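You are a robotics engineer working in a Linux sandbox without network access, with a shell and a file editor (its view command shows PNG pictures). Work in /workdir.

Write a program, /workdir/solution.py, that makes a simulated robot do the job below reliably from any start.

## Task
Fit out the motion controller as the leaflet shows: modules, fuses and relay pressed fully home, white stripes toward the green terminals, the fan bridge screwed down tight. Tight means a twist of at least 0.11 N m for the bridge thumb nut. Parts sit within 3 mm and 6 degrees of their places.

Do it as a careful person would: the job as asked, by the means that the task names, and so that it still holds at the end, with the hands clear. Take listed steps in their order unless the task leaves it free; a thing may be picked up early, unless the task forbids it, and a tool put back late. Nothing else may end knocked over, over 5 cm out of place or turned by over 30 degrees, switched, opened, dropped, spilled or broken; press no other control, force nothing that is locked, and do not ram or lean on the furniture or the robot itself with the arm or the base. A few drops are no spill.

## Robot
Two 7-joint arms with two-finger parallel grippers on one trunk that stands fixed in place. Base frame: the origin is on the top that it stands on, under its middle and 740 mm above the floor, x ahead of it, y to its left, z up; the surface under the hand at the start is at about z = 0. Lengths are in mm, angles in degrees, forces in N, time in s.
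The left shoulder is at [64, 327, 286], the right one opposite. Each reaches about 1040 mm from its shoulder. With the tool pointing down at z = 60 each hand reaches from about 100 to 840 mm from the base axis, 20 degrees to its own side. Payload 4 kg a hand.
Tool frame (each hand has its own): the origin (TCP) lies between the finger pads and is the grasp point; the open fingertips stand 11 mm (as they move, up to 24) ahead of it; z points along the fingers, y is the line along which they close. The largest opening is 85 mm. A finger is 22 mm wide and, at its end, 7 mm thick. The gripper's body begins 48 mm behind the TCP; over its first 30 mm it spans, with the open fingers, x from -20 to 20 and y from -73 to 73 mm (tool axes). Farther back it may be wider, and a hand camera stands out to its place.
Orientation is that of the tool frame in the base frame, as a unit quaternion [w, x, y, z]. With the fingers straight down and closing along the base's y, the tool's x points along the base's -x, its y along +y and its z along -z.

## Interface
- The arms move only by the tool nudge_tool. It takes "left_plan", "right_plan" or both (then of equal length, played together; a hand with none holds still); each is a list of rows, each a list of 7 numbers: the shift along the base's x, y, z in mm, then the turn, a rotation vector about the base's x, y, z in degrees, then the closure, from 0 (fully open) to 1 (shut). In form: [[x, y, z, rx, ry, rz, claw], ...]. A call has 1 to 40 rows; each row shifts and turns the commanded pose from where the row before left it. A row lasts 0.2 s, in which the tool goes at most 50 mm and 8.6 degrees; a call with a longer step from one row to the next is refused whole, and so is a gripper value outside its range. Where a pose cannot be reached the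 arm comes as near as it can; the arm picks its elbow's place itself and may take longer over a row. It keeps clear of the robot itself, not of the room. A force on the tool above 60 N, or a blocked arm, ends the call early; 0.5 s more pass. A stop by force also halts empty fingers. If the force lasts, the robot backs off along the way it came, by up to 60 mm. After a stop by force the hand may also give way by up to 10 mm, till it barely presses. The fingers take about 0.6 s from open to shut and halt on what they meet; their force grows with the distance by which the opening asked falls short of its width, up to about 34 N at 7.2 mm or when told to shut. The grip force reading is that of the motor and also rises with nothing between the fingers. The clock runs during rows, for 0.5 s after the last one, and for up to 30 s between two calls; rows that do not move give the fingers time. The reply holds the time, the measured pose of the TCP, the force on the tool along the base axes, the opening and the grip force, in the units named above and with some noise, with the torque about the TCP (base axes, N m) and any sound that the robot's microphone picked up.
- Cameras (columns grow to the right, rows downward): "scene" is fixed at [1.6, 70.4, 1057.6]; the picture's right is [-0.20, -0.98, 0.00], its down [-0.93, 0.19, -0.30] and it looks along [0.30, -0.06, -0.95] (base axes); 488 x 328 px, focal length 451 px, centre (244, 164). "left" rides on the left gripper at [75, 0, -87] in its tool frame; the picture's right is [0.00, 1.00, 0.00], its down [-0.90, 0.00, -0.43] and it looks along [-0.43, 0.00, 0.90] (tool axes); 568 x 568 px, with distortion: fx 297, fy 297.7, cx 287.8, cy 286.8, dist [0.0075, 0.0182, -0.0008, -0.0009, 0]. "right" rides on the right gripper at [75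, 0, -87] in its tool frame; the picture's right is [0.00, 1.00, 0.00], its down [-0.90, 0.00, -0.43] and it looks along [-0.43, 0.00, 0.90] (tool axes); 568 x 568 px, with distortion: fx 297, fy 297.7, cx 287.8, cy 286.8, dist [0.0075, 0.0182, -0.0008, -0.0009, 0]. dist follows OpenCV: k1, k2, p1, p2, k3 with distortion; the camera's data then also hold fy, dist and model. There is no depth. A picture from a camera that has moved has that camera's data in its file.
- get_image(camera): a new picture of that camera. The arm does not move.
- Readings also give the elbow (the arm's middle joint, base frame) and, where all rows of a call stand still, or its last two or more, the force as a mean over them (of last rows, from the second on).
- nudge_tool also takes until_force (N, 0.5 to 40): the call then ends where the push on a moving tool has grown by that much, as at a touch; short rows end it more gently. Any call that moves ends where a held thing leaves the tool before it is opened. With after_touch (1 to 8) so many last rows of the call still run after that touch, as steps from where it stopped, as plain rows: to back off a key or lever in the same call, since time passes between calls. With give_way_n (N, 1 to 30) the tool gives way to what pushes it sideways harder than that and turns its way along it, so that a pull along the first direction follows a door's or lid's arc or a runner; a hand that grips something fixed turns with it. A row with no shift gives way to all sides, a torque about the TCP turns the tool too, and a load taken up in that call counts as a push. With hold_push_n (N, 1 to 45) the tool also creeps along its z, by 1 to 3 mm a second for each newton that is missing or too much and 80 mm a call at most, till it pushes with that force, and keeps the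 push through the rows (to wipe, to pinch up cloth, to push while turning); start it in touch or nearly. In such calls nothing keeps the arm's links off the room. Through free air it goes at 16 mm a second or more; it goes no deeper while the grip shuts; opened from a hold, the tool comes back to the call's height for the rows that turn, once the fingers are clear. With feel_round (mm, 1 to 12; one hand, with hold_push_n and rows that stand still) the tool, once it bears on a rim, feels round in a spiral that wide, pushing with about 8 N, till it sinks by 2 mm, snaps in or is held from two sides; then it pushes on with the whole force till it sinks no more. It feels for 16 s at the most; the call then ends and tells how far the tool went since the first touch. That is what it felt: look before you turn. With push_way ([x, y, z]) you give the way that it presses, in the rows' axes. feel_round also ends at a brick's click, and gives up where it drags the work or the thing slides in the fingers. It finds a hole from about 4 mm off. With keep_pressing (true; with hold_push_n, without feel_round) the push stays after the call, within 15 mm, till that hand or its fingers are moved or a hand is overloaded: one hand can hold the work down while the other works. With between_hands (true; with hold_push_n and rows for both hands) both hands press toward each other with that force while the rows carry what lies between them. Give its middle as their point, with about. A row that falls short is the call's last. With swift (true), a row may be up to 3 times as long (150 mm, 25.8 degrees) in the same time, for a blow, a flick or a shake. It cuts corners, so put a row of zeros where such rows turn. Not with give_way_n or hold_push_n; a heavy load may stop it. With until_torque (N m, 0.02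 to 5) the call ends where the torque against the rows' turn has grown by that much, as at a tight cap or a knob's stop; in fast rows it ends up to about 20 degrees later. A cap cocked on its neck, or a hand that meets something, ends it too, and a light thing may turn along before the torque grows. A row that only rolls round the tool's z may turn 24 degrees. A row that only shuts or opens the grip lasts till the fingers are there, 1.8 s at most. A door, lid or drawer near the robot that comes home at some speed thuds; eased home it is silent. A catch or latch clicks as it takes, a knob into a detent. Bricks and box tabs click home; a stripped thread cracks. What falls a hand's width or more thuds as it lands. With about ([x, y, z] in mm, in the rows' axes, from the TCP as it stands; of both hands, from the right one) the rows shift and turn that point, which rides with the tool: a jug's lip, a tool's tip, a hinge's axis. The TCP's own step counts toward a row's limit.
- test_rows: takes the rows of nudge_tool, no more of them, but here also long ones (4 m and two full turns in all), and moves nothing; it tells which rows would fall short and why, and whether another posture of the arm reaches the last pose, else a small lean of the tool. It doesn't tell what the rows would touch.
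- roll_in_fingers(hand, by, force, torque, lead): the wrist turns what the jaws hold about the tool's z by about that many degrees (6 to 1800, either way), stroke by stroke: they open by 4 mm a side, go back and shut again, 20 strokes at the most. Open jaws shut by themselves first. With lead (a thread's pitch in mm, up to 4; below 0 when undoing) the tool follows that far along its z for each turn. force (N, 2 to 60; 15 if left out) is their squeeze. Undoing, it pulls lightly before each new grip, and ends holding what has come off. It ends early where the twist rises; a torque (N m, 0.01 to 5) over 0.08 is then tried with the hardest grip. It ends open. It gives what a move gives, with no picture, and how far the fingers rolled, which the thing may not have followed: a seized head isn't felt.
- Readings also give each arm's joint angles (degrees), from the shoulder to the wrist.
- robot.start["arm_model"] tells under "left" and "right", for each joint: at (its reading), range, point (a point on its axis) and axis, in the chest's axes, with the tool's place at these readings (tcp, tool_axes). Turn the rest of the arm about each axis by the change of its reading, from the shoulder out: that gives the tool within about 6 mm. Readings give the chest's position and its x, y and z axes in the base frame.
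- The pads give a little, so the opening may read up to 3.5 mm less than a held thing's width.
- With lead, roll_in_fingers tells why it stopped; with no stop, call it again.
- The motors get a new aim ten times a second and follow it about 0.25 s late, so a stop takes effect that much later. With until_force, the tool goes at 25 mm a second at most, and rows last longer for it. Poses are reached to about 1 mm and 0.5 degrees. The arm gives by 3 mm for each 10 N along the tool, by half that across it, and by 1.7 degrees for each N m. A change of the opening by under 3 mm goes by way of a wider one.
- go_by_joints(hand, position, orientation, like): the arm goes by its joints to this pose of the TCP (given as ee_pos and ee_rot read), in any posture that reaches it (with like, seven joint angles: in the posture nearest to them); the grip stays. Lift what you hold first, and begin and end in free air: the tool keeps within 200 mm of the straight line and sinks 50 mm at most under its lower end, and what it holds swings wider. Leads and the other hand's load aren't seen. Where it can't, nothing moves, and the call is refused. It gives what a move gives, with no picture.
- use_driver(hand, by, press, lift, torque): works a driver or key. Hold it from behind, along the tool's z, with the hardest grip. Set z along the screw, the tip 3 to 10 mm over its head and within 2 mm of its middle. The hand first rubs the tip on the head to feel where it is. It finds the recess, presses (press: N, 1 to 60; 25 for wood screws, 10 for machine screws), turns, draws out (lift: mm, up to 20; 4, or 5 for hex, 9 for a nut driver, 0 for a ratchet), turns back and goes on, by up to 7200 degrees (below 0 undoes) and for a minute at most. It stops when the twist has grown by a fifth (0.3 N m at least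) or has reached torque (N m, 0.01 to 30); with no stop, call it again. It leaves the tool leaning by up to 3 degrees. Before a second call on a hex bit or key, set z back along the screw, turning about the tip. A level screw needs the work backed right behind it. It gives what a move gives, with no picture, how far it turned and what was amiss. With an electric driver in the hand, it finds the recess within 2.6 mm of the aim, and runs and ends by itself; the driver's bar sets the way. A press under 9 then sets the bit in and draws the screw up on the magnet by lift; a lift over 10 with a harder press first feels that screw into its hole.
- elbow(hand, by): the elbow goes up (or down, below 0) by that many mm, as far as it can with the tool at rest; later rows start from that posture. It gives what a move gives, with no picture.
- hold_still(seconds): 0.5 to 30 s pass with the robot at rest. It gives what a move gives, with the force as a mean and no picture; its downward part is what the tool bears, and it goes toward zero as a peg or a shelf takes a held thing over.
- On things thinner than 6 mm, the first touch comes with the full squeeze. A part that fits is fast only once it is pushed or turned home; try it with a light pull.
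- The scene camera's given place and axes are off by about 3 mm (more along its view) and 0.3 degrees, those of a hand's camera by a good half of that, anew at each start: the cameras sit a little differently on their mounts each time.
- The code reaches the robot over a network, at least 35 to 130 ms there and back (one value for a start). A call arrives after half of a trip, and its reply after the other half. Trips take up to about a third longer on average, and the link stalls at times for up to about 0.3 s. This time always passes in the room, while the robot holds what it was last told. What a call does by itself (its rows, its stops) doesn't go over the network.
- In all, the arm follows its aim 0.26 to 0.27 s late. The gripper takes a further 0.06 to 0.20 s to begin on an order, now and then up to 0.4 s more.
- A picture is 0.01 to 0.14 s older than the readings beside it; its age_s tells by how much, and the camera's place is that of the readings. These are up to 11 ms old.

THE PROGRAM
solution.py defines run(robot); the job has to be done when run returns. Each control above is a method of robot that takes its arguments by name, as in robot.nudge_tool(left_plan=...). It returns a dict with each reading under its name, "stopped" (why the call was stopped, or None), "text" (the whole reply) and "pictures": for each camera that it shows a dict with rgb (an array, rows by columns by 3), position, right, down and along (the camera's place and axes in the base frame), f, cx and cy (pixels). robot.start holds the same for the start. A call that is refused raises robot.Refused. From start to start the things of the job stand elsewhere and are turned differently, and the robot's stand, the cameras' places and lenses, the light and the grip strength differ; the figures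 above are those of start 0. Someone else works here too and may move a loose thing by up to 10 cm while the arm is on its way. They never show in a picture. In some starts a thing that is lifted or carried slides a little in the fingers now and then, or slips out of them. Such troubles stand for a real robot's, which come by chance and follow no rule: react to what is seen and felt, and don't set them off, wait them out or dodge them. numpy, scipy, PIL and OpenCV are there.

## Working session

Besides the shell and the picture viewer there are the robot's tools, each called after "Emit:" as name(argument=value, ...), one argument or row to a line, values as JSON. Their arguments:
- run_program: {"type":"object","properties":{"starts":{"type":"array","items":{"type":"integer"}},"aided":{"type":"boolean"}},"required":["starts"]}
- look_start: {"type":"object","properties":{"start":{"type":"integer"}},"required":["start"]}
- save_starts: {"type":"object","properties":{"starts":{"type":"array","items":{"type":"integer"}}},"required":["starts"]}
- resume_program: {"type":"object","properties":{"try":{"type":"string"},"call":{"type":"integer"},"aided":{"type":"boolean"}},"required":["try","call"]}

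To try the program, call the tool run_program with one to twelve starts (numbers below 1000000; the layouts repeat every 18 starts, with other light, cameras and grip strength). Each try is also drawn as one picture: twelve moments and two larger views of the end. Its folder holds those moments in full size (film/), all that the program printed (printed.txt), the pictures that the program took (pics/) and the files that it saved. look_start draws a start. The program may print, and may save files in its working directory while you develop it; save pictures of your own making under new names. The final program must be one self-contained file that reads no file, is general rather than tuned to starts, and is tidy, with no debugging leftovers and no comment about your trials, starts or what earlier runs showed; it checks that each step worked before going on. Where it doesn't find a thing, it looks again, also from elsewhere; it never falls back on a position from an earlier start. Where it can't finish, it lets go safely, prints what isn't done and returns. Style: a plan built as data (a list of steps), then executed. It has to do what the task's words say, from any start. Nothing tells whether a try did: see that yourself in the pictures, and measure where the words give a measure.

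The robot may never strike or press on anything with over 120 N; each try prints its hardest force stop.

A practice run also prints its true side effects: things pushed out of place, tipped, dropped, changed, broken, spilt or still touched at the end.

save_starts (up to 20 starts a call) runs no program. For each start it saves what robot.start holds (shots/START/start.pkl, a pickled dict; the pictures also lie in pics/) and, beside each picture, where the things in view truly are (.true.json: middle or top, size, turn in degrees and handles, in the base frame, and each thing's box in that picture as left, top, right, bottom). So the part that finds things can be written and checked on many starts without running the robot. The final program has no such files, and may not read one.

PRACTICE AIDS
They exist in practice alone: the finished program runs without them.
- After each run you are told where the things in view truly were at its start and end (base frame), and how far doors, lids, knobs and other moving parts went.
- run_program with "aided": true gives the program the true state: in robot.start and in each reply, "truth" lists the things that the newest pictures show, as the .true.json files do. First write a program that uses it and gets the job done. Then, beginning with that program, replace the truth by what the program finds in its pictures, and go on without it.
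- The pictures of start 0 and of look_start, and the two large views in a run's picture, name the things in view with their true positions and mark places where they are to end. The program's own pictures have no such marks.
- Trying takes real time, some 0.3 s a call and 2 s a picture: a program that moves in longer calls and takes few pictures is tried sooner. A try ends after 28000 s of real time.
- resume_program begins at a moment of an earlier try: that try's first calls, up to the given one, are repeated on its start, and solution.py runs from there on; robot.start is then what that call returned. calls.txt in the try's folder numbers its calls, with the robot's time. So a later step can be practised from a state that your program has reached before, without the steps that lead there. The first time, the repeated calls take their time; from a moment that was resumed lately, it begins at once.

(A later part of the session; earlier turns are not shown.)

Emit:
run_program(
  starts=[0,4],
  aided=true,
)

```text
start 0: the program ran to its end; ended at 1509 s after 558 calls; force stops 0; side effects: none; picture: runs/013_start0/film.png
truly, at the start (base frame, mm): motion controller middle [303.0, 44.0, 29.0], turned -177.0 degrees; brass spacer middle [466.0, 53.0, 15.0], turned -88.0 degrees; brass spacer middle [418.0, -168.0, 23.0], turned -166.0 degrees; fan bridge middle [388.0, -303.0, 12.0], turned -148.0 degrees; red driver module middle [347.0, 171.0, 11.0], turned -174.0 degrees; purple driver module middle [445.0, 103.0, 11.0], turned -149.0 degrees; red driver module middle [459.0, 173.0, 11.0], turned -95.0 degrees; purple driver module middle [178.0, 371.0, 11.0], turned 111.0 degrees; purple driver module middle [466.0, 14.0, 11.0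], turned 164.0 degrees; blue fuse middle [366.0, 246.0, 11.0], turned -56.0 degrees; yellow fuse middle [410.0, 435.0, 3.0], turned 139.0 degrees; relay middle [227.0, 429.0, 15.0], turned -58.0 degrees; processor module middle [467.0, 271.0, 10.0], turned 165.0 degrees; radio module middle [237.0, 145.0, 10.0], turned 73.0 degrees; bridge thumb nut middle [201.0, -78.0, 8.0], turned 173.0 degrees; bridge thumb nut middle [333.0, -81.0, 10.0], turned -20.0 degrees
truly, at the end (base frame, mm): motion controller middle [303.0, 44.0, 29.0], turned -177.0 degrees; brass spacer middle [466.0, 53.0, 15.0], turned -88.0 degrees; brass spacer middle [418.0, -168.0, 23.0], turned -166.0 degrees; fan bridge middle [388.0, -303.0, 12.0], turned -148.0 degrees; red driver module middle [369.0, 20.0, 25.0], turned -177.0 degrees; purple driver module middle [337.0, 18.0, 25.0], turned -177.0 degrees; red driver module middle [305.0, 16.0, 25.0], turned -177.0 degrees; purple driver module middle [241.0, 12.0, 25.0], turned -177.0 degrees; purple driver module middle [273.0, 14.0, 25.0], turned -177.0 degrees; blue fuse middle [497.0, 66.0, 3.0], turned 40.0 degrees; yellow fuse middle [410.0, 435.0, 3.0], turned 139.0 degrees; relay middle [227.0, 429.0, 15.0], turned -58.0 degrees; processor module middle [467.0, 271.0, 10.0], turned 165.0 degrees; radio module middle [237.0, 145.0, 10.0], turned 73.0 degrees; bridge thumb nut middle [201.0, -78.0, 8.0], turned 173.0 degrees; bridge thumb nut middle [333.0, -81.0, 10.0], turned -20.0 degrees
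Fitted: red driver (axis 1 socket)
Fitted: purple driver (axis 2 socket)
red driver (axis 3 socket): stopped in row 1 (right hand): the held thing left the tool; the commanded pose is now the measured one
red driver (axis 3 socket): the fingers met something
Fitted: red driver (axis 3 socket)
Fitted: purple driver (axis 4 socket)
Fitted: purple driver (axis 5 socket)
blue fuse (15 A socket): it has slid too far in the fingers
blue fuse (15 A socket): the arm found no way there
blue fuse (15 A socket): stopped (left hand): the held thing left the tool; the commanded pose is now the measured one
solution.py:1017: RuntimeWarning: divide by zero encountered in divide
  winner = np.argmin(mismatches(views, shape, poses) - 0.5 * scores / best.score + doubts)
solution.py:1017: RuntimeWarning: invalid value encountered in divide
  winner = np.argmin(mismatches(views, shape, poses) - 0.5 * scores / best.score + doubts)
blue fuse (15 A socket): no hand can get hold of it where it lies
blue fuse (15 A socket): no hand can get hold of it where it lies
blue fuse (15 A socket): no hand can get hold of it where it lies
blue fuse (15 A socket): no hand can get hold of it where it lies
blue fuse (15 A socket): no hand can get hold of it where it lies
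blue fuse (15 A socket): no hand can get hold of it where it lies
blue fuse (15 A socket): no hand can get hold of it where it lies
blue fuse (15 A socket): no hand can get hold of it where it lies
blue fuse (15 A socket): no hand can get hold of it where it lies
blue fuse (15 A socket): no hand can get hold of it where it lies
Not done: blue fuse (15 A socket), yellow fuse (20 A socket), relay (relay socket), radio (radio socket), processor (processor socket), spacer (first stud), spacer (second stud), fan bridge (both studs), thumb nut (first stud), thumb nut (second stud)

start 4: the program ran to its end; ended at 5766 s after 1734 calls; force stops 0; side effects: none; picture: runs/013_start4/film.png
truly, at the start (base frame, mm): motion controller middle [338.0, -250.0, 29.0], turned -90.0 degrees; brass spacer middle [455.0, -150.0, 15.0], turned 65.0 degrees; brass spacer middle [244.0, -355.0, 15.0], turned 19.0 degrees; fan bridge middle [420.0, -560.0, 19.0], turned -22.0 degrees; red driver module middle [454.0, -8.0, 11.0], turned -133.0 degrees; purple driver module middle [382.0, 117.0, 11.0], turned 137.0 degrees; red driver module middle [234.0, -4.0, 11.0], turned -180.0 degrees; purple driver module middle [478.0, -225.0, 11.0], turned 20.0 degrees; purple driver module middle [392.0, -27.0, 19.0], turned 151.0 degrees; blue fuse middle [424.0, -104.0, 11.0], turned -97.0 degrees; yellow fuse middle [266.0, 124.0, 3.0], turned 100.0 degrees; relay middle [207.0, 102.0, 15.0], turned 43.0 degrees; processor module middle [176.0, 46.0, 10.0], turned 68.0 degrees; radio module middle [213.0, -98.0, 10.0], turned 71.0 degrees; bridge thumb nut middle [312.0, -459.0, 16.0], turned 122.0 degrees; bridge thumb nut middle [438.0, -280.0, 8.0], turned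 83.0 degrees
truly, at the end (base frame, mm): motion controller middle [338.0, -250.0, 29.0], turned -90.0 degrees; brass spacer middle [367.0, -342.0, 27.0], turned 111.0 degrees; fan bridge middle [420.0, -560.0, 19.0], turned -22.0 degrees; red driver module middle [366.0, -186.0, 25.0], turned -89.0 degrees; purple driver module middle [367.0, -314.0, 25.0], turned -90.0 degrees; red driver module middle [366.0, -250.0, 25.0], turned -90.0 degrees; purple driver module middle [366.0, -218.0, 25.0], turned -89.0 degrees; purple driver module middle [367.0, -282.0, 25.0], turned -89.0 degrees; relay middle [306.0, -214.0, 29.0], turned -89.0 degrees; processor module middle [306.0, -264.0, 24.0], turned -90.0 degrees; radio module middle [306.0, -316.0, 24.0], turned -90.0 degrees; bridge thumb nut middle [312.0, -459.0, 16.0], turned 122.0 degrees; bridge thumb nut middle [438.0, -280.0, 8.0], turned 83.0 degrees; wiring chart middle [507.0, 630.0, 133.0], turned -90.0 degrees; fan parts board middle [332.0, -476.0, 10.0], turned -90.0 degrees; green plug middle [153.0, 366.0, 7.0], turned -90.0 degrees
Fitted: red driver (axis 1 socket)
Fitted: purple driver (axis 2 socket)
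red driver (axis 3 socket): the fingers met something
Fitted: red driver (axis 3 socket)
Fitted: purple driver (axis 4 socket)
purple driver (axis 5 socket): the fingers met something
Fitted: purple driver (axis 5 socket)
blue fuse (15 A socket): the fingers met something
blue fuse (15 A socket): the fingers met something
blue fuse (15 A socket): the arm found no way there
Fitted: blue fuse (15 A socket)
yellow fuse (20 A socket): it is not where it was
Fitted: yellow fuse (20 A socket)
relay (relay socket): it is not where it was
relay (relay socket): it is not where it was
relay (relay socket): it is not where it was
relay (relay socket): it is not where it was
relay (relay socket): it is not where it was
relay (relay socket): it is not where it was
relay (relay socket): it is not where it was
relay (relay socket): it is not where it was
relay (relay socket): the fingers met something
Fitted: relay (relay socket)
Fitted: radio (radio socket)
Fitted: processor (processor socket)
spacer (first stud): it is not seen to be home
spacer (first stud): it is not where it was
Fitted: spacer (first stud)
spacer (second stud): it is not seen to be home
spacer (second stud): it is not where it was
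spacer (second stud): it is not where it was
spacer (second stud): it is not where it was
spacer (second stud): it is not where it was
spacer (second stud): it is not where it was
spacer (second stud): it is not where it was
spacer (second stud): it is not where it was
spacer (second stud): it is not where it was
spacer (second stud): it is not where it was
spacer (second stud): it is not where it was
spacer (second stud): it is not where it was
spacer (second stud): it is not where it was
Not done: spacer (second stud), fan bridge (both studs), thumb nut (first stud), thumb nut (second stud)
```

```bash
cd /workdir; head -150 runs/013_start0/log.txt | cut -c1-210 | sed -n '1,5p;24,150p'
```

```text
   1      4    . go_by r  [ 299.5 -560.2  320.3] F [ 0.9 -0.3  0.1] w 85.3  4s
   2      6    . go_by l  [379.8 430.4 240.2] F [-0.2 -0.2 -0.4] w 85.1  2s
   4      9    . go_by l  [379.9 230.  240.1] F [0.  0.3 0.1] w 85.1  3s
   6     12    . go_by l  [359.8   0.2 240.4] F [-0.5 -0.2  0.1] w 85.1  3s
   8     16    . go_by l  [299.7 -99.8 239.4] F [-0.1  0.8 -0.3] w 85.1  4s
  43    165    . go_by l  [311.4  43.2 131.1] F [-0.6  0.3  0.5] w 85.1  7s
  44    165 survey 83s ['red', 'purple', 'red', 'purple', 'purple'] [('controller', [303.0, 44.0]), ('module tray', [339.0, 288.0]), ('fan bridge', [390.0, -304.0]), ('fan tray', [346.0, -175.0]), ('processor',
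  44    165 ===== red driver (axis 1 socket) 199 MB
  45    200    . go_by l  [299.2 114.   82. ] F [-0.4  0.2  0.1] w 85.1  36s
  47    202    . nudge l  [325.3 209.2  76.7] F [ 0.7  0.4 -0.3] w 85.1  
  49    204    . nudge l  [420.3 184.3  81.7] F [-0.4  0.3  0.1] w 85.1  
  50    204 locate red driver q2.3 [346.9 170.6  10.1] T0 yaw-174 | err [-0.1 -0.4 -0.9] true T0 yaw-174.0 6s
  50    204 leg right last c18 tilts 0,0 w12.9 o20.9 grasp [-0.   0.  36.2] 0s
  51    212    . go_by l  [299.7 560.1 320.5] F [-0.5  0.3 -0.7] w 85.1  9s
  52    218    . go_by r  [346.8 171.  125. ] F [ 0.9  0.2 -0.5] w 85.3  5s
  53    218 seen red driver [-0.4  1.   0.  -0.  -0.  -0.6] q2.2
  54    219    . nudge r  [346.9 170.9 125.3] F [ 0.  -0.3 -0.8] w 21.0  
  55    221    . nudge r  [346.2 170.3  70.1] F [ 0.8 -0.8 -0.4] w 21.0  
  56    222    . nudge r  [346.7 172.1  69.9] F [-0.7  0.1  0.5] w 21.0  
  57    224    . nudge r {'until_force': 4} [346.2 171.6  35.8] F [ 0.7  0.3 -0.2] w 21.0  
  58    225    . nudge r  [346.4 172.1  36. ] F [-0.2  0.5  0. ] w 13.1  
  59    228    . nudge r  [346.6 172.7 126.1] F [ 0.8  0.5 -0.4] w 13.1  
  60    230    . go_by r  [369.1  18.4 140.9] F [ 0.3 -0.2  0.5] w 13.1  2s
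  61    231    . nudge r  [369.   18.5  94.9] F [ 1.  -0.5  0.4] w 13.1  
  62    233    . nudge r {'until_force': 5} [369.1  19.   68.6] F [ 0.3 -0.5  0. ] w 13.1  
  63    233 in hand [ 0.3 -0.1  0.2 -0.1  0.   0.1] [369.5  19.2  42.5] T0 yaw-178 | err [-0.5  0.2 -1.5] true T0 yaw-178.0
  63    233 seen controller [ 0.2  0.9 -0.  -0.   0.   0.2] q1.6
  64    235    . nudge r  [369.2  19.2  60.5] F [-0.3  0.8  0.1] w 13.1  
  65    236    . nudge r  [367.2  20.7  60.4] F [-0.3 -0.8  0. ] w 13.1  
  66    237    . nudge r  [368.4  19.4  61.4] F [ 0.3  1.1 -0.5] w 13.1  
  67    239    . nudge r {'until_force': 12} [368.   19.8  51.9] F [ 0.2  0.9 -2.8] w 13.1 ["stopped in row 7 (right hand): the force on the tool changed by as much as was asked; the commanded pose now lies on 
  67    239 lowered [0.7 0.1 1.1]
  68    241    . nudge r {'hold_push_n': 25} [367.8  19.7  49.2] F [-5.4 -5.3 23.8] w 13.1 ['heard: snap'] 
  68    241 release [ 1.1 -1.1 -0.7]
  69    242    . nudge r  [367.8  19.7  49.5] F [-0.1  0.5  0.1] w 21.1  
  70    244    . nudge r  [368.1  19.5 102.2] F [ 0.2 -0.5  1.3] w 21.1  
  71    245    . nudge r  [368.1  19.5 102.3] F [0.1 0.  0.2] w 84.9  
  72    245 seen controller [ 0.2  0.5 -0.  -0.   0.  -0.2] q1.9
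  72    245 seen red driver [-0.   0.1 -0.4 -0.1  0.  -0.2] q1.8
  72    245 ===== purple driver (axis 2 socket) 199 MB
  73    250    . go_by r  [457.  175.5  95.7] F [0.7 0.5 0.4] w 84.9  4s
  75    251    . nudge r  [482.5  80.7  90.5] F [-0.3 -0.7  0.1] w 84.9  
  77    253    . nudge r  [384.1  55.2  95. ] F [-0.3 -0.3  0.4] w 84.9  
  78    253 locate purple driver q2.3 [446.  103.3  11. ] T0 yaw-149 | err [1.  0.3 0. ] true T0 yaw-149.0 2s
  78    253 leg left last c13 tilts 0,0 w12.1 o20.1 grasp [-0.  -0.  36.2] 0s
  79    259    . go_by r  [ 299.8 -560.   319.8] F [-0.1 -0.1  0.2] w 84.9  6s
  80    268    . go_by l  [445.6 103.4 126.3] F [ 0.2 -0.2 -0.4] w 85.1  9s
  81    268 seen purple driver [-0.7 -0.4 -0.   0.  -0.   0. ] q2.4
  82    269    . nudge l  [445.5 103.3 126.1] F [ 0.9 -0.2 -0.2] w 19.8  
  83    270    . nudge l  [445.9 103.2  70.9] F [ 0.   0.1 -0.1] w 19.8  
  84    273    . nudge l {'until_force': 4} [445.  103.3  35.6] F [ 0.5 -0.6 -0.2] w 19.8  
  85    274    . nudge l  [444.9 103.   36.7] F [0.7 0.4 0.1] w 12.1  
  86    276    . nudge l  [445.  102.8 126.5] F [ 0.  -0.8  0.2] w 12.1  
  87    278    . go_by l  [336.6  18.9 140.3] F [-0.3  0.3 -0.1] w 12.1  2s
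  88    279    . nudge l  [337.8  18.9  95.3] F [-0.1  0.1 -0.8] w 12.1  
  89    281    . nudge l {'until_force': 5} [337.   18.9  68.4] F [-0.2  0.9  0. ] w 12.1  
  90    281 in hand [ 0.  -0.   0.1 -0.  -0.   0.1] [337.   18.6  42.7] T0 yaw-177 | err [ 0.  -0.4 -0.3] true T0 yaw-178.0
  90    281 seen controller [-0.4 -0.9 -0.  -0.  -0.  -0. ] q1.9
  91    283    . nudge l  [336.9  17.7  61.5] F [ 0.5  0.  -0.3] w 12.1  
  92    284    . nudge l  [336.5  18.9  60.2] F [-0.5  0.6  0.1] w 12.1  
  93    286    . nudge l {'until_force': 12} [336.3  17.9  50.4] F [0.5 0.2 0.9] w 12.1 ['heard: snap', "stopped in row 7 (left hand): the force on the tool changed by as much as was asked; the commanded pose n
  93    286 lowered [ 0.2  0.4 -0. ]
  94    288    . nudge l {'hold_push_n': 25} [336.3  17.8  50.1] F [-3.6  5.4 24.8] w 12.1  
  94    288 release [0.6 1.  0.2]
  95    290    . nudge l  [336.3  17.9  50.2] F [ 0.  -0.4  0.6] w 20.1  
  96    292    . nudge l  [337.2  18.4 103.4] F [-0.4  0.2 -0.4] w 20.1  
  97    293    . nudge l  [337.3  18.3 103.5] F [ 0.2  0.  -0.8] w 84.9  
  98    293 seen controller [ 0.1 -0.1 -0.  -0.  -0.   0.1] q1.9
  98    293 seen purple driver [-0.1 -0.  -0.1  0.3 -0.5 -0.4] q2.2
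  98    293 ===== red driver (axis 3 socket) 199 MB
  99    297    . go_by l  [473.4 244.5 123.4] F [-0.2 -0.3  0.1] w 84.9  4s
 101    298    . nudge l  [498.8 147.4 119.7] F [-0.2  0.5  0.2] w 84.9  
 103    300    . nudge l  [402.2 122.5 123.3] F [ 0.9 -0.4  0.7] w 84.9  
 104    300 locate red driver q2.2 [459.4 173.   11. ] T0 yaw-95 | err [0.4 0.  0. ] true T0 yaw-95.0 2s
 104    300 leg right last c11 tilts 0,0 w12.1 o20.1 grasp [-0.  -0.  36.2] 0s
 105    306    . go_by l  [299.5 560.3 320.1] F [-1.1 -0.5 -0.3] w 84.9  7s
 106    310    . go_by r  [ 379.8 -199.6  279.9] F [-0.5  1.1 -0.1] w 84.9  4s
 107    320    . go_by r  [459.6 173.4 126.2] F [0.3 0.5 0.5] w 84.9  10s
 108    320 seen red driver [-0.6 -0.8 -0.   0.  -0.  -0.2] q2.3
 109    321    . nudge r  [459.7 173.3 126.2] F [ 0.1 -0.8  0.4] w 20.3  
 110    322    . nudge r  [458.4 172.3  72.7] F [ 0.4  0.5 -0.1] w 20.3  
 111    323    . nudge r  [458.6 172.1  70.4] F [ 0.2 -0.1  0.7] w 20.3  
 112    326    . nudge r {'until_force': 4} [458.4 172.   35.2] F [-0.4  0.6  0.4] w 20.3  
 113    327    . nudge r  [458.4 172.   35.3] F [-0.7  0.   0.1] w 12.0  
 114    329    . nudge r  [459.7 172.1 124.9] F [-0.6  0.  -0.2] w 12.0  
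 115    334    . go_by r  [305.1  16.7 139.7] F [0.4 0.8 0. ] w 12.0  5s
 116    336    . nudge r  [304.2  16.   94. ] F [0.3 0.5 0.1] w 0.0  
 117    336    . nudge r {'until_force': 5} [304.2  16.   94.3] F [-0.2  0.1 -0.6] w 0.0 ['stopped in row 1 (right hand): the held thing left the tool; the commanded pose is now the measured one'] 
 117    336 FAIL in bring : stopped in row 1 (right hand): the held thing left the tool; the commanded pose is now the measured one
 117    336 release [ 0.5  0.2 44.4]
 118    338    . nudge r  [304.2  16.   94.2] F [ 0.2 -0.7 -1.3] w 20.3  
 119    339    . nudge r  [303.4  15.  159.3] F [-0.8  0.2 -1.2] w 20.3  
 119    339 FAIL in advance : stopped in row 1 (right hand): the held thing left the tool; the commanded pose is now the measured one
 119    339 ===== red driver (axis 3 socket) 199 MB
 120    342    . nudge r  [303.4  15.  158.9] F [-0.7 -0.1  0. ] w 85.3  
 121    345    . go_by r  [231.5  28.3 103.8] F [0.6 0.5 1.3] w 85.3  3s
 123    346    . nudge r  [326.6  55.   98.8] F [ 0.5  0.2 -0.3] w 85.3  
 125    348    . nudge r  [354.5 -42.5 103.9] F [-0.1 -0.6 -0.2] w 85.3  
 126    348 locate red driver q-0.3 [303.5  14.8  13. ] T164 yaw-169 | err [-26.5 -30.2  -7. ] true T98 yaw129.0 1s
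 127    356    . go_by r  [342.6 118.3  87.6] F [ 0.6 -0.2 -0.4] w 85.3  9s
 129    358    . nudge r  [367.7  23.1  82.7] F [ 0.9  0.6 -0.4] w 85.3  
 131    359    . nudge r  [273.5  -2.8  88. ] F [ 0.4  0.5 -0.7] w 85.3  
 132    359 locate red driver q1.8 [329.9  45.4  18.6] T97 yaw128 | err [-0.1  0.4 -1.4] true T98 yaw129.0 4s
 132    359 leg right to [321.  504.7   1.4] c76 tilts 47,38 w20.6 o28.6 grasp [22.4  0.  22. ] 1s
 133    368    . go_by r  [321.6  56.  129.3] F [-0.7 -1.2  0.5] w 85.3  9s
 134    368 seen red driver [ 0.5 -0.2  0.  -0.   0.   1.5] q2.3
 135    370    . nudge r  [321.6  56.  129.2] F [ 0.9 -0.1 -0.2] w 28.5  
 136    371    . nudge r  [323.1  58.   75.3] F [ 0.2 -0.1 -0.2] w 28.5  
 137    372    . nudge r  [321.7  55.7  74.3] F [-0.1 -0.5  0.4] w 28.5  
 138    375    . nudge r {'until_force': 4} [320.8  53.5  37.6] F [0.5 0.3 0.2] w 28.5  
 138    375 release [463.6  15.2 -81.4]
 139    375    . nudge r  [320.8  53.6  37.8] F [ 0.  -0.1  0.2] w 28.5  
 140    377    . nudge r  [320.4  53.  104.5] F [-0.4 -0.3 -0.4] w 28.5  
 140    377 FAIL in pick : the fingers met something
 140    377 FAIL in advance : the fingers met something
 140    377 ===== red driver (axis 3 socket) 204 MB
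 141    379    . nudge r  [320.4  52.9 104.1] F [-0.2 -1.5  0.1] w 85.4  
 142    383    . go_by r  [342.9 118.6  88.8] F [-0.6 -0.3  0.9] w 85.4  4s
 144    384    . nudge r  [368.3  22.   83.7] F [0.3 0.5 0.6] w 85.4  
 146    386    . nudge r  [274.   -4.2  89.4] F [ 0.6  0.9 -0.3] w 85.4  
 147    386 locate red driver q1.7 [330.   45.1  18.6] T97 yaw127 | err [ 0.   0.1 -1.4] true T98 yaw129.0 4s
 147    386 leg right to [321.  504.7   1.4] c80 tilts 37,48 w20.6 o28.6 grasp [24.9  0.  18.5] 0s
 148    397    . go_by r  [323.4  53.4 132.4] F [ 0.5 -0.2 -0.2] w 85.4  12s
 149    397 seen red driver [-0.4 -1.   0.  -0.  -0.   0.7] q1.7
 150    399    . nudge r  [323.5  53.3 132.5] F [0.1 1.1 1. ] w 28.9  
 151    400    . nudge r  [322.4  53.1  77.7] F [-0.1 -0.2  0.4] w 28.9  
 152    401    . nudge r  [323.4  52.8  77.7] F [-0.3  0.9 -0.1] w 28.9  
 153    404    . nudge r {'until_force': 4} [323.9  51.2  41.9] F [0.1 0.2 0.4] w 28.9  
 154    404    . nudge r  [324.   51.4  41.8] F [0.2 0.4 0. ] w 21.4  
 155    406    . nudge r  [324.   51.8 121.5] F [-0.2  0.2  0. ] w 21.4  
 156    410    . go_by r  [ 379.7 -199.9  279.5] F [-0.4  0.   0.3] w 21.4  3s
 157    415    . go_by r  [321.3 485.  114.1] F [ 0.2  0.  -0.6] w 21.4  5s
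```

```bash
cd /workdir && for s in 0 4; do ls -l --time-style=+%H:%M:%S runs/013_start$s/state*.pkl runs/013_start$s/start.pkl runs/013_start$s/log.txt -tr | awk '{n=split($7,a,"/"); printf "%s %s; ", $6, a[n]}'; echo; grep -c get_image runs/013_start$s/calls.txt; done; grep -v '   \. ' runs/013_start0/log.txt | cut -c1-170 | sed -n '66,120p'
```

```text
22:19:38 start.pkl; 22:24:29 state44.pkl; 22:25:53 state72.pkl; 22:26:51 state98.pkl; 22:27:44 state119.pkl; 22:28:34 state140.pkl; 22:29:44 state163.pkl; 22:31:24 state190.pkl; 22:32:50 state219.pkl; 22:33:56 state241.pkl; 22:35:10 state269.pkl; 22:36:47 state297.pkl; 22:37:57 state320.pkl; 22:38:54 state343.pkl; 22:39:46 state360.pkl; 22:44:46 state418.pkl; 22:45:22 state424.pkl; 22:45:44 state431.pkl; 22:46:03 state438.pkl; 22:50:43 state484.pkl; 22:51:19 state490.pkl; 22:51:39 state497.pkl; 22:52:01 state504.pkl; 22:56:15 state547.pkl; 22:56:58 log.txt; 
175
22:19:38 start.pkl; 22:24:23 state45.pkl; 22:25:47 state71.pkl; 22:26:54 state98.pkl; 22:27:34 state114.pkl; 22:28:50 state140.pkl; 22:30:35 state169.pkl; 22:31:16 state184.pkl; 22:32:48 state211.pkl; 22:33:45 state227.pkl; 22:34:34 state244.pkl; 22:35:50 state267.pkl; 22:36:55 state293.pkl; 22:38:26 state323.pkl; 22:38:58 state332.pkl; 22:40:28 state360.pkl; 22:45:17 state417.pkl; 22:51:03 state474.pkl; 22:56:54 state531.pkl; 23:02:17 state588.pkl; 23:07:15 state645.pkl; 23:13:01 state701.pkl; 23:18:29 state757.pkl; 23:23:47 state814.pkl; 23:24:57 state829.pkl; 23:26:39 state857.pkl; 23:28:14 state884.pkl; 23:30:08 state912.pkl; 23:31:34 state940.pkl; 23:36:04 state991.pkl; 23:37:27 state1018.pkl; 23:38:44 state1040.pkl; 23:40:34 state1070.pkl; 23:45:29 state1128.pkl; 23:50:58 state1186.pkl; 23:56:33 state1243.pkl; 00:01:55 state1301.pkl; 00:07:48 state1358.pkl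; 00:14:01 state1415.pkl; 00:20:02 state1472.pkl; 00:25:46 state1529.pkl; 00:31:18 state1587.pkl; 00:36:07 state1645.pkl; 00:40:58 state1702.pkl; 00:41:49 log.txt; 
662
 226    539 leg left to [321. 507.   0.] c48 tilts 30,30 w12.1 o23.1 grasp [-0.  -8.6 37.9] 4s
 228    548 seen purple driver [ 0.1 -0.1 -0.  -0.  -0.  -0.6] q2.4
 238    564 in hand [-0.3  0.1  0.1 -0.   0.1  0.4] [321.1 506.4  25.3] T0 yaw-150 | err [ 0.1 -0.6 -0.7] true T0 yaw-150.0
 239    566 release [ 0.   0.9 -0.6]
 241    569 ===== purple driver (axis 5 socket) 246 MB
 248    577 locate purple driver q2.2 [321.2 507.4  11. ] T0 yaw-151 | err [0.2 0.4 0. ] true T0 yaw-150.0 3s
 248    577 leg left last c19 tilts 0,0 w12.9 o20.9 grasp [-0.   0.  36.2] 0s
 250    583 seen purple driver [-0.3 -0.3  0.   0.  -0.  -0.8] q2.3
 261    602 in hand [ 0.  -0.1  0.1 -0.   0.  -0. ] [240.2  12.6  42.2] T0 yaw-177 | err [ 0.2  0.6 -0.8] true T0 yaw-177.0
 261    602 seen controller [ 0.1  0.7 -0.   0.  -0.   0. ] q1.8
 264    607 lowered [-0.3  0.4  0.1]
 265    609 release [ 1.6 -0.2  0.2]
 269    614 seen controller [ 0.   0.2 -0.   0.  -0.   0. ] q1.9
 269    614 seen purple driver [ 0.  -0.3 -0.3 -0.1 -0.1 -0.9] q2.0
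 269    614 ===== blue fuse (15 A socket) 246 MB
 275    621 locate blue fuse q2.5 [366.1 246.   10.5] T87 yaw124 | err [ 0.1 -0.  -0.5] true T87 yaw-56.0 2s
 275    621 leg right last c48 tilts 57,30 w19.1 o27.1 grasp [ -0.  -19.6  32.1] 2s
 279    640 seen blue fuse [-0.2  1.1  0.   0.  -0.   0.5] q2.4
 284    648 REFUSED go_by_joints it found no way there; nothing moved [ 380. -200.  280.] [ 22.1   7.1  -0.  104.1   0.   68.8 -82.1]
 284    648 REFUSED go_by_joints it found no way there; nothing moved [ 380. -200.  280.] [ 22.1   7.1   0.  104.1   0.   68.8 -52.1]
 284    648 REFUSED go_by_joints it found no way there; nothing moved [ 380. -200.  280.] [ 22.1   7.1   0.  104.1   0.   68.8 -22.1]
 289    663 in hand [ 1.7 -0.1 -0.3 -0.1 17.4  0.2] [379.9  63.3  40.3] T17 yaw-177 | err [-0.1  1.3  0.3] true T1 yaw3.0
 289    663 seen controller [ 0.1  1.1 -0.  -0.  -0.  -0.2] q1.5
 290    666 REFUSED go_by_joints it found no way there; nothing moved [353.8 239.4 125.5] [  74.2   40.8    0.    99.4 -105.8  -25.4   74.9]
 294    677 in hand [ -2.   -0.2   2.9  -0.  -11.6   0.5] [366.  247.2  20.2] T75 yaw124 | err [-0.   1.2 -2.8] true T70 yaw-57.0
 295    679 release [  -1.7 -190.2   -4. ]
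 297    682 FAIL in advance : it has slid too far in the fingers
 297    682 ===== blue fuse (15 A socket) 246 MB
 304    696 locate blue fuse q2.4 [363.  246.2   9.2] T87 yaw123 | err [-1.   0.2 -1.8] true T87 yaw-57.0 2s
 304    696 leg left to [313.9 507.    2. ] c72 tilts 7,7 w19.1 o27.1 grasp [ -0.  -24.8  14.5] 3s
 307    714 seen blue fuse [ 1.  -0.2  0.   0.  -0.  -0.1] q2.5
 317    731 in hand [-0.7 -0.1 -0.2  0.   0.2  0. ] [323.1 506.4  16.1] T87 yaw-90 | err [ 0.1  0.4 -0.9] true T87 yaw90.0
 318    734 release [0.5 2.3 0.8]
 320    736 ===== blue fuse (15 A socket) 246 MB
 327    743 locate blue fuse q2.3 [324.1 506.7   2.5] T87 yaw-90 | err [ 0.1  0.7 -0.5] true T87 yaw90.0 2s
 327    743 leg left last c42 tilts 37,50 w19.1 o27.1 grasp [ -0.  -23.6  26. ] 0s
 329    749 seen blue fuse [-0.2 -0.3 -0.   0.  -0.  -0.5] q1.9
 335    760 FAIL in travel : the arm found no way there
 335    760 FAIL in bring : the arm found no way there
 340    769 in hand [-0.1 -0.   0.   0.   0.5  0.1] [322.6 506.7  17. ] T87 yaw-90 | err [-0.4  0.7 -0. ] true T87 yaw90.0
 341    771 release [  45.7 -446.3  -11.5]
 343    774 FAIL in advance : the arm found no way there
 343    774 ===== blue fuse (15 A socket) 246 MB
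 350    782 locate blue fuse q2.3 [324.7 506.7   2.5] T87 yaw-90 | err [ 0.7  0.7 -0.5] true T87 yaw90.0 2s
 350    782 leg left last c52 tilts 47,40 w19.1 o27.1 grasp [ 0.  22.1 27.1] 0s
 352    792 seen blue fuse [-0.5 -1.1  0.   0.   0.   0.3] q2.4
 358    808 FAIL in travel : stopped (left hand): the held thing left the tool; the commanded pose is now the measured one
 358    808 FAIL in bring : stopped (left hand): the held thing left the tool; the commanded pose is now the measured one
 358    808 release [10.2 11.9 83.7]
 360    810 FAIL in advance : stopped (left hand): the held thing left the tool; the commanded pose is now the measured one
 360    810 ===== blue fuse (15 A socket) 246 MB
 367    819 locate blue fuse q0.0 [386.4  76.4  -1.8] T87 yaw-119 | err [-110.6   10.4   -4.8] true T87 yaw40.0 2s
 374    830 locate blue fuse q2.4 [496.9  66.5   2.5] T87 yaw40 | err [-0.1  0.5 -0.5] true T87 yaw40.0 2s
 374    830 locate spacer q2.3 [466.5  53.4  15. ] T0 yaw-161 | err [ 0.5  0.4 -0. ] true T0 yaw-88.0 2s
 374    830 FAIL in first_leg : no hand can get hold of it where it lies
```

```bash
cd /workdir && grep -v '   \. ' runs/013_start4/log.txt | cut -c1-165 | awk '$1>=211 && $1<=480 || $1>=800 && $1<=860 || $1>=912 && $1<=1140' | grep -v -e 'FAIL in advance' -e 'seen controller' -e survey
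```

```text
 211    536 seen purple driver [ 0.2 -0.   0.1  0.5  0.7  1.2] q1.7
 211    536 ===== blue fuse (15 A socket) 194 MB
 217    543 locate blue fuse q2.5 [ 424.  -104.2   10.5] T87 yaw-97 | err [ 0.  -0.2 -0.5] true T87 yaw-97.0 4s
 217    543 locate spacer q2.4 [ 455.2 -149.9   15. ] T0 yaw-45 | err [0.2 0.1 0. ] true T0 yaw65.0 1s
 217    543 leg left to [390.  184.9   2. ] c58 tilts 3,3 w19.1 o27.1 grasp [ -0.  -22.6  10.1] 5s
 221    569 seen blue fuse [ 0.1 -0.1  0.   0.   0.   0.2] q2.6
 225    576 release [  42.9  -22.3 -292. ]
 227    578 FAIL in pick : the fingers met something
 227    578 ===== blue fuse (15 A socket) 202 MB
 234    586 locate blue fuse q2.5 [ 424.3 -104.1   10.5] T87 yaw83 | err [ 0.3 -0.1 -0.5] true T87 yaw-97.0 3s
 234    586 leg left to [390.  184.9   2. ] c58 tilts 3,3 w19.1 o27.1 grasp [ -0.  -22.6  10.1] 3s
 237    604 seen blue fuse [-0.3  0.3 -0.  -0.  -0.   0.2] q2.4
 242    612 release [  46.2  -23.8 -288.4]
 244    614 FAIL in pick : the fingers met something
 244    614 ===== blue fuse (15 A socket) 202 MB
 251    623 locate blue fuse q2.5 [ 424.3 -104.2   10.5] T87 yaw84 | err [ 0.3 -0.2 -0.5] true T87 yaw-97.0 4s
 251    623 leg right to [390.  184.9   2. ] c58 tilts 3,3 w19.1 o27.1 grasp [ -0.  -22.6  10.1] 3s
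 255    639 seen blue fuse [-0.2  0.2  0.  -0.   0.  -0.5] q2.5
 264    658 in hand [-0.2  0.1 -0.   0.1  0.4  0. ] [389.3 195.1  15.9] T88 yaw-0 | err [-0.7  0.1 -0.1] true T87 yaw180.0
 265    660 release [-0.5 -0.1  0.1]
 267    663 ===== blue fuse (15 A socket) 202 MB
 274    671 locate blue fuse q2.3 [389.3 195.    2.5] T87 yaw-0 | err [-0.7  0.  -0.5] true T87 yaw180.0 2s
 274    671 leg left last c41 tilts 57,30 w19.1 o27.1 grasp [ -0.  -19.6  32.1] 0s
 277    683 seen blue fuse [-0.2  0.5 -0.  -0.   0.  -0.7] q2.4
 284    694 REFUSED go_by_joints it found no way there; nothing moved [ 303.6 -172.   136.9] [79.7 39.8  0.  90.3 38.5 51.  75.4]
 284    694 REFUSED go_by_joints it found no way there; nothing moved [ 303.6 -172.   136.9] [88.9 40.6 15.  90.3 26.6 46.7 84.4]
 284    694 REFUSED go_by_joints it found no way there; nothing moved [ 303.6 -172.   136.9] [97.2 42.9 29.3 90.3 13.1 43.9 95. ]
 284    694 REFUSED go_by_joints it found no way there; nothing moved [ 303.6 -172.   136.9] [104.1  46.4  42.2  90.3  -1.3  43.1 106.6]
 285    698 REFUSED go_by_joints it found no way there; nothing moved [ 303.6 -172.   136.9] [79.7 39.8  0.  90.3 38.5 51.  75.4]
 285    698 REFUSED go_by_joints it found no way there; nothing moved [ 303.6 -172.   136.9] [88.9 40.6 15.  90.3 26.6 46.7 84.4]
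 285    698 REFUSED go_by_joints it found no way there; nothing moved [ 303.6 -172.   136.9] [97.2 42.9 29.3 90.3 13.1 43.9 95. ]
 285    698 REFUSED go_by_joints it found no way there; nothing moved [ 303.6 -172.   136.9] [104.1  46.4  42.2  90.3  -1.3  43.1 106.6]
 285    698 REFUSED go_by_joints it found no way there; nothing moved [ 303.6 -172.   246.9] [89.9 32.7 17.  81.9 22.3 60.9 94. ]
 285    698 REFUSED go_by_joints it found no way there; nothing moved [ 303.6 -172.   246.9] [79.7 31.9  0.  81.9 32.5 64.4 86.6]
 285    698 REFUSED go_by_joints it found no way there; nothing moved [ 303.6 -172.   246.9] [ 99.   35.1  32.9  81.9  11.5  58.8 102.3]
 285    698 REFUSED go_by_joints it found no way there; nothing moved [ 303.6 -172.   246.9] [106.1  38.6  46.9  81.9   0.3  58.  110.9]
 285    698 FAIL in travel : the arm found no way there
 285    698 FAIL in bring : the arm found no way there
 290    708 in hand [ -0.7  -0.2   1.    0.5 -15.7  -0.5] [389.6 194.4  15.8] T71 yaw-0 | err [-0.4  0.4 -1.2] true T87 yaw-179.0
 291    711 release [-357.8   65.7   -6. ]
 293    715 ===== blue fuse (15 A socket) 202 MB
 301    727 locate blue fuse q2.4 [388.8 195.    2.5] T87 yaw-1 | err [-0.2  0.  -0.5] true T87 yaw180.0 2s
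 301    727 leg left last c43 tilts 37,50 w19.1 o27.1 grasp [ -0.  -23.6  26. ] 0s
 303    732 seen blue fuse [ 0.1  0.1 -0.   0.   0.   0.7] q2.1
 314    755 in hand [-0.3  0.1 -0.1 -0.  -0.1  0.1] [ 323.  -172.2   42.1] T0 yaw-90 | err [-0.  -0.2  0.1] true T1 yaw90.0
 318    761 lowered [-0.1 -0.3  0.3]
 319    763 release [ 0.3  1.9 -4. ]
 323    767 seen blue fuse [ 0.   0.1 -0.3 -0.4 -0.2  0. ] q2.4
 323    767 ===== yellow fuse (20 A socket) 202 MB
 329    778 locate yellow fuse q2.3 [266.5 123.8   2.5] T87 yaw-80 | err [ 0.5 -0.2 -0.5] true T87 yaw100.0 2s
 329    778 leg left last c42 tilts 37,50 w19.1 o27.1 grasp [ -0.  -23.6  26. ] 2s
 332    789 seen yellow fuse None q-0.6
 332    789 FAIL in pick : it is not where it was
 332    789 ===== yellow fuse (20 A socket) 205 MB
 338    797 locate yellow fuse q2.1 [266.1 123.7   2.5] T87 yaw-80 | err [ 0.1 -0.3 -0.5] true T87 yaw100.0 2s
 338    797 leg left last c47 tilts 47,40 w19.1 o27.1 grasp [ -0.  -22.1  27.1] 0s
 341    808 seen yellow fuse [ 0.3  0.1  0.  -0.   0.   0.5] q2.5
 352    829 in hand [ 0.4 -0.1  0.2 -0.  -0.   0. ] [ 292.6 -172.8   41.9] T0 yaw-90 | err [-0.4  0.2 -0.1] true T0 yaw90.0
 355    834 lowered [-0.1 -0.3  0. ]
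 356    836 release [ 0.4  0.2 -3.5]
 360    841 seen yellow fuse [-0.1 -0.2  0.3  0.6  0.6  0.1] q1.9
 360    841 ===== relay (relay socket) 205 MB
 366    850 locate relay q0.8 [206.3 102.   15.1] T0 yaw44 | err [-0.7  0.   0.1] true T0 yaw43.0 4s
 372    861 locate relay q0.4 [206.1 101.9  15.1] T0 yaw44 | err [-0.9 -0.1  0.1] true T0 yaw43.0 3s
 417   1044 ===== relay (relay socket) 224 MB
 423   1086 locate relay q0.2 [206.3 104.   11.9] T90 yaw-134 | err [-0.7  2.  -3.1] true T0 yaw43.0 4s
 429   1097 locate relay q-0.7 [274.1 -38.3  19.4] T149 yaw174 | err [  67.1 -140.3    4.4] true T0 yaw43.0 1s
 468   1252 REFUSED go_by_joints it found no way there; nothing moved [ 323.2 -252.9  129.5] [ 53.   58.1 -23.1  48.6  10.   78.2 -78.4]
 468   1252 REFUSED go_by_joints it found no way there; nothing moved [ 304.7 -244.   125. ] [ 66.9  51.7   0.   59.2   0.   69.1 -56.9]
 468   1252 REFUSED go_by_joints it found no way there; nothing moved [ 304.7 -244.   125. ] [ 61.6  52.2 -12.3  59.2  10.4  69.6 -62.9]
 474   1280 ===== relay (relay socket) 224 MB
 480   1325 locate relay q0.3 [206.2 102.1  15.1] T0 yaw44 | err [-0.8  0.1  0.1] true T0 yaw43.0 4s
 814   2675 ===== relay (relay socket) 225 MB
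 820   2712 locate relay q1.0 [206.1 102.2  15.1] T0 yaw-45 | err [-0.9  0.2  0.1] true T0 yaw43.0 3s
 820   2712 leg right last c11 tilts 0,0 w23.8 o31.8 grasp [-0.  -0.  39.8] 0s
 823   2726 seen relay [ 0.3 -0.3 -0.  -0.   0.  -1.5] q1.6
 827   2733 release [-318.9  -98.3  -13.1]
 829   2736 FAIL in pick : the fingers met something
 829   2736 ===== relay (relay socket) 225 MB
 836   2746 locate relay q1.7 [207.  101.5  15.1] T0 yaw42 | err [-0.  -0.5  0.1] true T0 yaw43.0 3s
 836   2746 leg right last c12 tilts 0,0 w23.8 o31.8 grasp [-0.  -0.  39.8] 0s
 838   2759 seen relay [-0.5  0.6 -0.   0.  -0.   1.5] q1.0
 848   2777 in hand [-0.2  0.2  0.5  0.3  1.9 -0.5] [ 306.  -213.2   46.6] T2 yaw-89 | err [ 0.  -0.2 -0.4] true T0 yaw-89.0
 852   2783 lowered [-0.1  0.7 -0.3]
 853   2785 release [ 0.1 -0.1 -0.3]
 857   2790 seen relay [ 0.2  0.  -0.2 -0.2 -1.4  0.3] q2.4
 857   2790 ===== radio (radio socket) 225 MB
 912   2901 seen processor [-0.  -0.   1.1 -0.1  0.6  0.2] q2.5
 912   2901 ===== spacer (first stud) 225 MB
 918   2908 locate spacer q2.5 [ 455.4 -149.5   15. ] T0 yaw-164 | err [0.4 0.5 0. ] true T0 yaw65.0 1s
 918   2908 leg left last c15 tilts 0,0 w11.9 o19.9 grasp [-0.  -0.  41.2] 0s
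 921   2916 seen spacer [-0.4  0.1  0.  -0.   0.   0.1] q2.2
 930   2929 in hand [-0.3  0.1  0.   0.2 -0.3  0.1] [ 364.6 -157.4   83.9] T0 yaw-30 | err [-0.4  0.6 -0.1] true T0 yaw80.0
 934   2935 lowered [ 0.1 -0.5 34.2]
 936   2940 lowered [0.6 0.1 0.4]
 936   2940 release [ 0.6 -0.5  0.8]
 940   2945 seen spacer None q-0.6
 940   2945 FAIL in check : it is not seen to be home
 940   2945 ===== spacer (first stud) 225 MB
 947   2952 locate spacer q0.2 [ 367.3 -154.    27. ] T15 yaw-19 | err [1.3 4.  0. ] true T0 yaw81.0 2s
 991   3126 ===== spacer (first stud) 225 MB
 997   3158 locate spacer q0.6 [ 365.8 -158.6   26.6] T0 yaw104 | err [-0.2 -0.6 -0.4] true T0 yaw81.0 2s
1004   3169 locate spacer q1.3 [ 366.  -158.3   26.6] T0 yaw92 | err [ 0.  -0.3 -0.4] true T0 yaw81.0 1s
1004   3169 leg left last c17 tilts 0,0 w11.9 o19.9 grasp [-0.  -0.  41.2] 0s
1007   3176 seen spacer [ 0.  -0.2  0.  -0.   0.   0. ] q1.8
1014   3185 lowered [-0.3 -0.2  0.1]
1014   3185 release [-0.3 -0.8 -0.7]
1018   3190 seen spacer [-0.1 -0.   0.4 -0.2 -0.7  0.1] q1.9
1018   3190 ===== spacer (second stud) 225 MB
1025   3199 locate spacer q2.5 [ 244.3 -355.1   15. ] T0 yaw170 | err [ 0.3 -0.1  0. ] true T0 yaw19.0 1s
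1025   3199 leg left to [297.  195.    0.1] c34 tilts 10,10 w11.9 o19.9 grasp [ 0.   2.  26.4] 5s
1027   3212 seen spacer [ 0.1  0.   0.   0.   0.  -0. ] q2.3
1037   3234 in hand [-1.4  0.1 -0.7 -0.  -0.   0. ] [297.3 193.8  30.3] T0 yaw-180 | err [ 0.3 -0.2  0.3] true T1 yaw-161.0
1038   3237 release [ 0.2 -1.5 -0.6]
1040   3240 ===== spacer (second stud) 225 MB
1048   3253 locate spacer q2.3 [296.7 194.7  15. ] T0 yaw-2 | err [-0.3 -0.3  0. ] true T0 yaw-161.0 1s
1048   3253 leg right last c15 tilts 0,0 w11.9 o19.9 grasp [-0.  -0.  41.2] 0s
1051   3268 seen spacer [ 0.3 -0.   0.   0.   0.  -0. ] q2.3
1060   3282 in hand [-0.2  0.1 -0.1  0.1  0.2 -0.1] [ 365.9 -344.4   87.1] T0 yaw-90 | err [-0.1 -0.4  0.1] true T0 yaw111.0
1064   3288 lowered [-0.5  0.2 34.3]
1066   3295 lowered [0.1 0.5 0.2]
1066   3295 release [-0.4 -0.2  0.1]
1070   3299 seen spacer None q0.2
1070   3299 FAIL in check : it is not seen to be home
1070   3299 ===== spacer (second stud) 225 MB
1077   3307 locate spacer q0.4 [ 366.2 -342.3   26.6] T0 yaw143 | err [ 0.2 -0.3 -0.4] true T0 yaw111.0 1s
1083   3315 locate spacer q0.2 [ 364.1 -343.8   26.8] T10 yaw126 | err [-1.9 -1.8 -0.2] true T0 yaw111.0 1s
1128   3487 ===== spacer (second stud) 225 MB
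1134   3524 locate spacer q0.6 [ 366.1 -341.9   26.6] T0 yaw180 | err [ 0.1  0.1 -0.4] true T0 yaw111.0 1s
```

```bash
cd /workdir && ls runs/013_start4/pics | sed -n '7,12p'; ls runs/013_start4/pics | wc -l; du -sh runs; df -h /workdir | tail -1; awk '$1>=221 && $1<=226 || $1>=238 && $1<=243 || $1>=824 && $1<=827 || $1>=934 && $1<=936 || $1>=317 && $1<=319' runs/013_start4/log.txt | cut -c1-330; cat runs/013_start*/log.txt | grep -o '\["[^]]*\]\|\[.heard[^]]*\]\|\[.stopped[^]]*\]' | sed 's/[0-9.]\+/N/g; s/left hand\|right hand/H/' | sort | uniq -c | sort -rn | cut -c1-300
```

```text
004_left.json
004_left.png
006_left.json
006_left.png
009_left.json
009_left.png
1330
1.1G	runs
/dev/vda        252G  2.6G   79G   4% /
 221    569 seen blue fuse [ 0.1 -0.1  0.   0.   0.   0.2] q2.6
 222    571    . nudge l  [ 425.4 -104.7  123. ] F [-0.7  0.1  0.1] w 26.7  
 223    572    . nudge l  [ 427.  -102.9   67.1] F [-1.4  0.1  0.1] w 26.7  
 224    573    . nudge l  [ 425.4 -105.1   68.2] F [ 0.2 -0.1 -1. ] w 26.7  
 225    576    . nudge l {'until_force': 4} [ 423.9 -106.8   32.9] F [-0.8 -0.5  0.3] w 26.7  
 225    576 release [  42.9  -22.3 -292. ]
 226    577    . nudge l  [ 424.  -106.8   33.1] F [ 0.2 -0.3 -0.7] w 26.7  
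 238    606    . nudge l  [ 425.4 -104.1  122.9] F [ 0.3 -0.3 -0.4] w 27.0  
 239    607    . nudge l  [ 422.9 -104.1   66.9] F [0.  0.5 0.6] w 27.0  
 240    608    . nudge l  [ 426.6 -104.2   68.1] F [-0.3  0.1 -1. ] w 27.0  
 241    609    . nudge l  [ 425.2 -103.6   69.1] F [ 0.7 -0.6  0.2] w 27.0  
 242    612    . nudge l {'until_force': 4} [ 427.2 -103.4   34.6] F [0.7 0.9 0.1] w 27.0  
 242    612 release [  46.2  -23.8 -288.4]
 243    613    . nudge l  [ 427.2 -103.5   34.7] F [-0.2 -0.3 -0.9] w 27.0  
 317    759    . nudge l  [ 300.3 -171.2   48.1] F [1.2 0.  0.2] w 19.1  
 318    761    . nudge l {'until_force': 12} [ 300.6 -172.2   38.9] F [ 0.1 -1.1  9.2] w 19.1 ['heard: snap'] 
 318    761 lowered [-0.1 -0.3  0.3]
 319    763    . nudge l {'hold_push_n': 25} [ 301.1 -172.4   35.5] F [-2.9  3.9 26.3] w 19.1  
 319    763 release [ 0.3  1.9 -4. ]
 824   2728    . nudge r  [206.3 102.3 129.5] F [-0.1 -0.2  0.1] w 32.0  
 825   2729    . nudge r  [205.5 100.3  74.3] F [ 0.2 -0.7  0.5] w 32.0  
 826   2730    . nudge r  [206.5 102.2  75.4] F [ 1.  -0.7 -0.2] w 32.0  
 827   2733    . nudge r {'until_force': 4} [206.8 104.7  40.7] F [ 0.  -0.7 -0.2] w 32.0  
 827   2733 release [-318.9  -98.3  -13.1]
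 934   2935    . nudge l {'until_force': 4} [ 365.2 -159.2   87.4] F [1.3 0.1 0.2] w 11.7 ["stopped in row 8 (left hand): the force on the tool changed by as much as was asked; the commanded pose now lies on the row's line, as far along as the tool got"] 
 934   2935 lowered [ 0.1 -0.5 34.2]
 935   2939    . nudge l {'hold_push_n': 9, 'feel_round': 3} [ 365.9 -159.4   53.6] F [-0.9  0.7  1.1] w 11.7 ['the left tool went since the first touch: [0.9, 0.0, -33.8]', 'stopped in row 7 (left hand): it sank and bears again, or is held from two sides; the commanded pose is now the measured one'] 
 936   2940    . nudge l {'until_force': 4} [ 366.  -159.4   53.6] F [0.3 0.5 1.1] w 11.7 ["stopped in row 2 (left hand): the force on the tool changed by as much as was asked; the commanded pose now lies on the row's line, as far along as the tool got"] 
 936   2940 lowered [0.6 0.1 0.4]
 936   2940 release [ 0.6 -0.5  0.8]
     13 ["stopped in row N (H): the force on the tool changed by as much as was asked; the commanded pose now lies on the row's line, as far along as the tool got"]
      9 ['heard: snap', "stopped in row N (H): the force on the tool changed by as much as was asked; the commanded pose now lies on the row's line, as far along as the tool got"]
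      5 ['heard: snap']
      1 ['stopped in row N (H): the held thing left the tool; the commanded pose is now the measured one']
      1 ['stopped (H): the held thing left the tool; the commanded pose is now the measured one']
```

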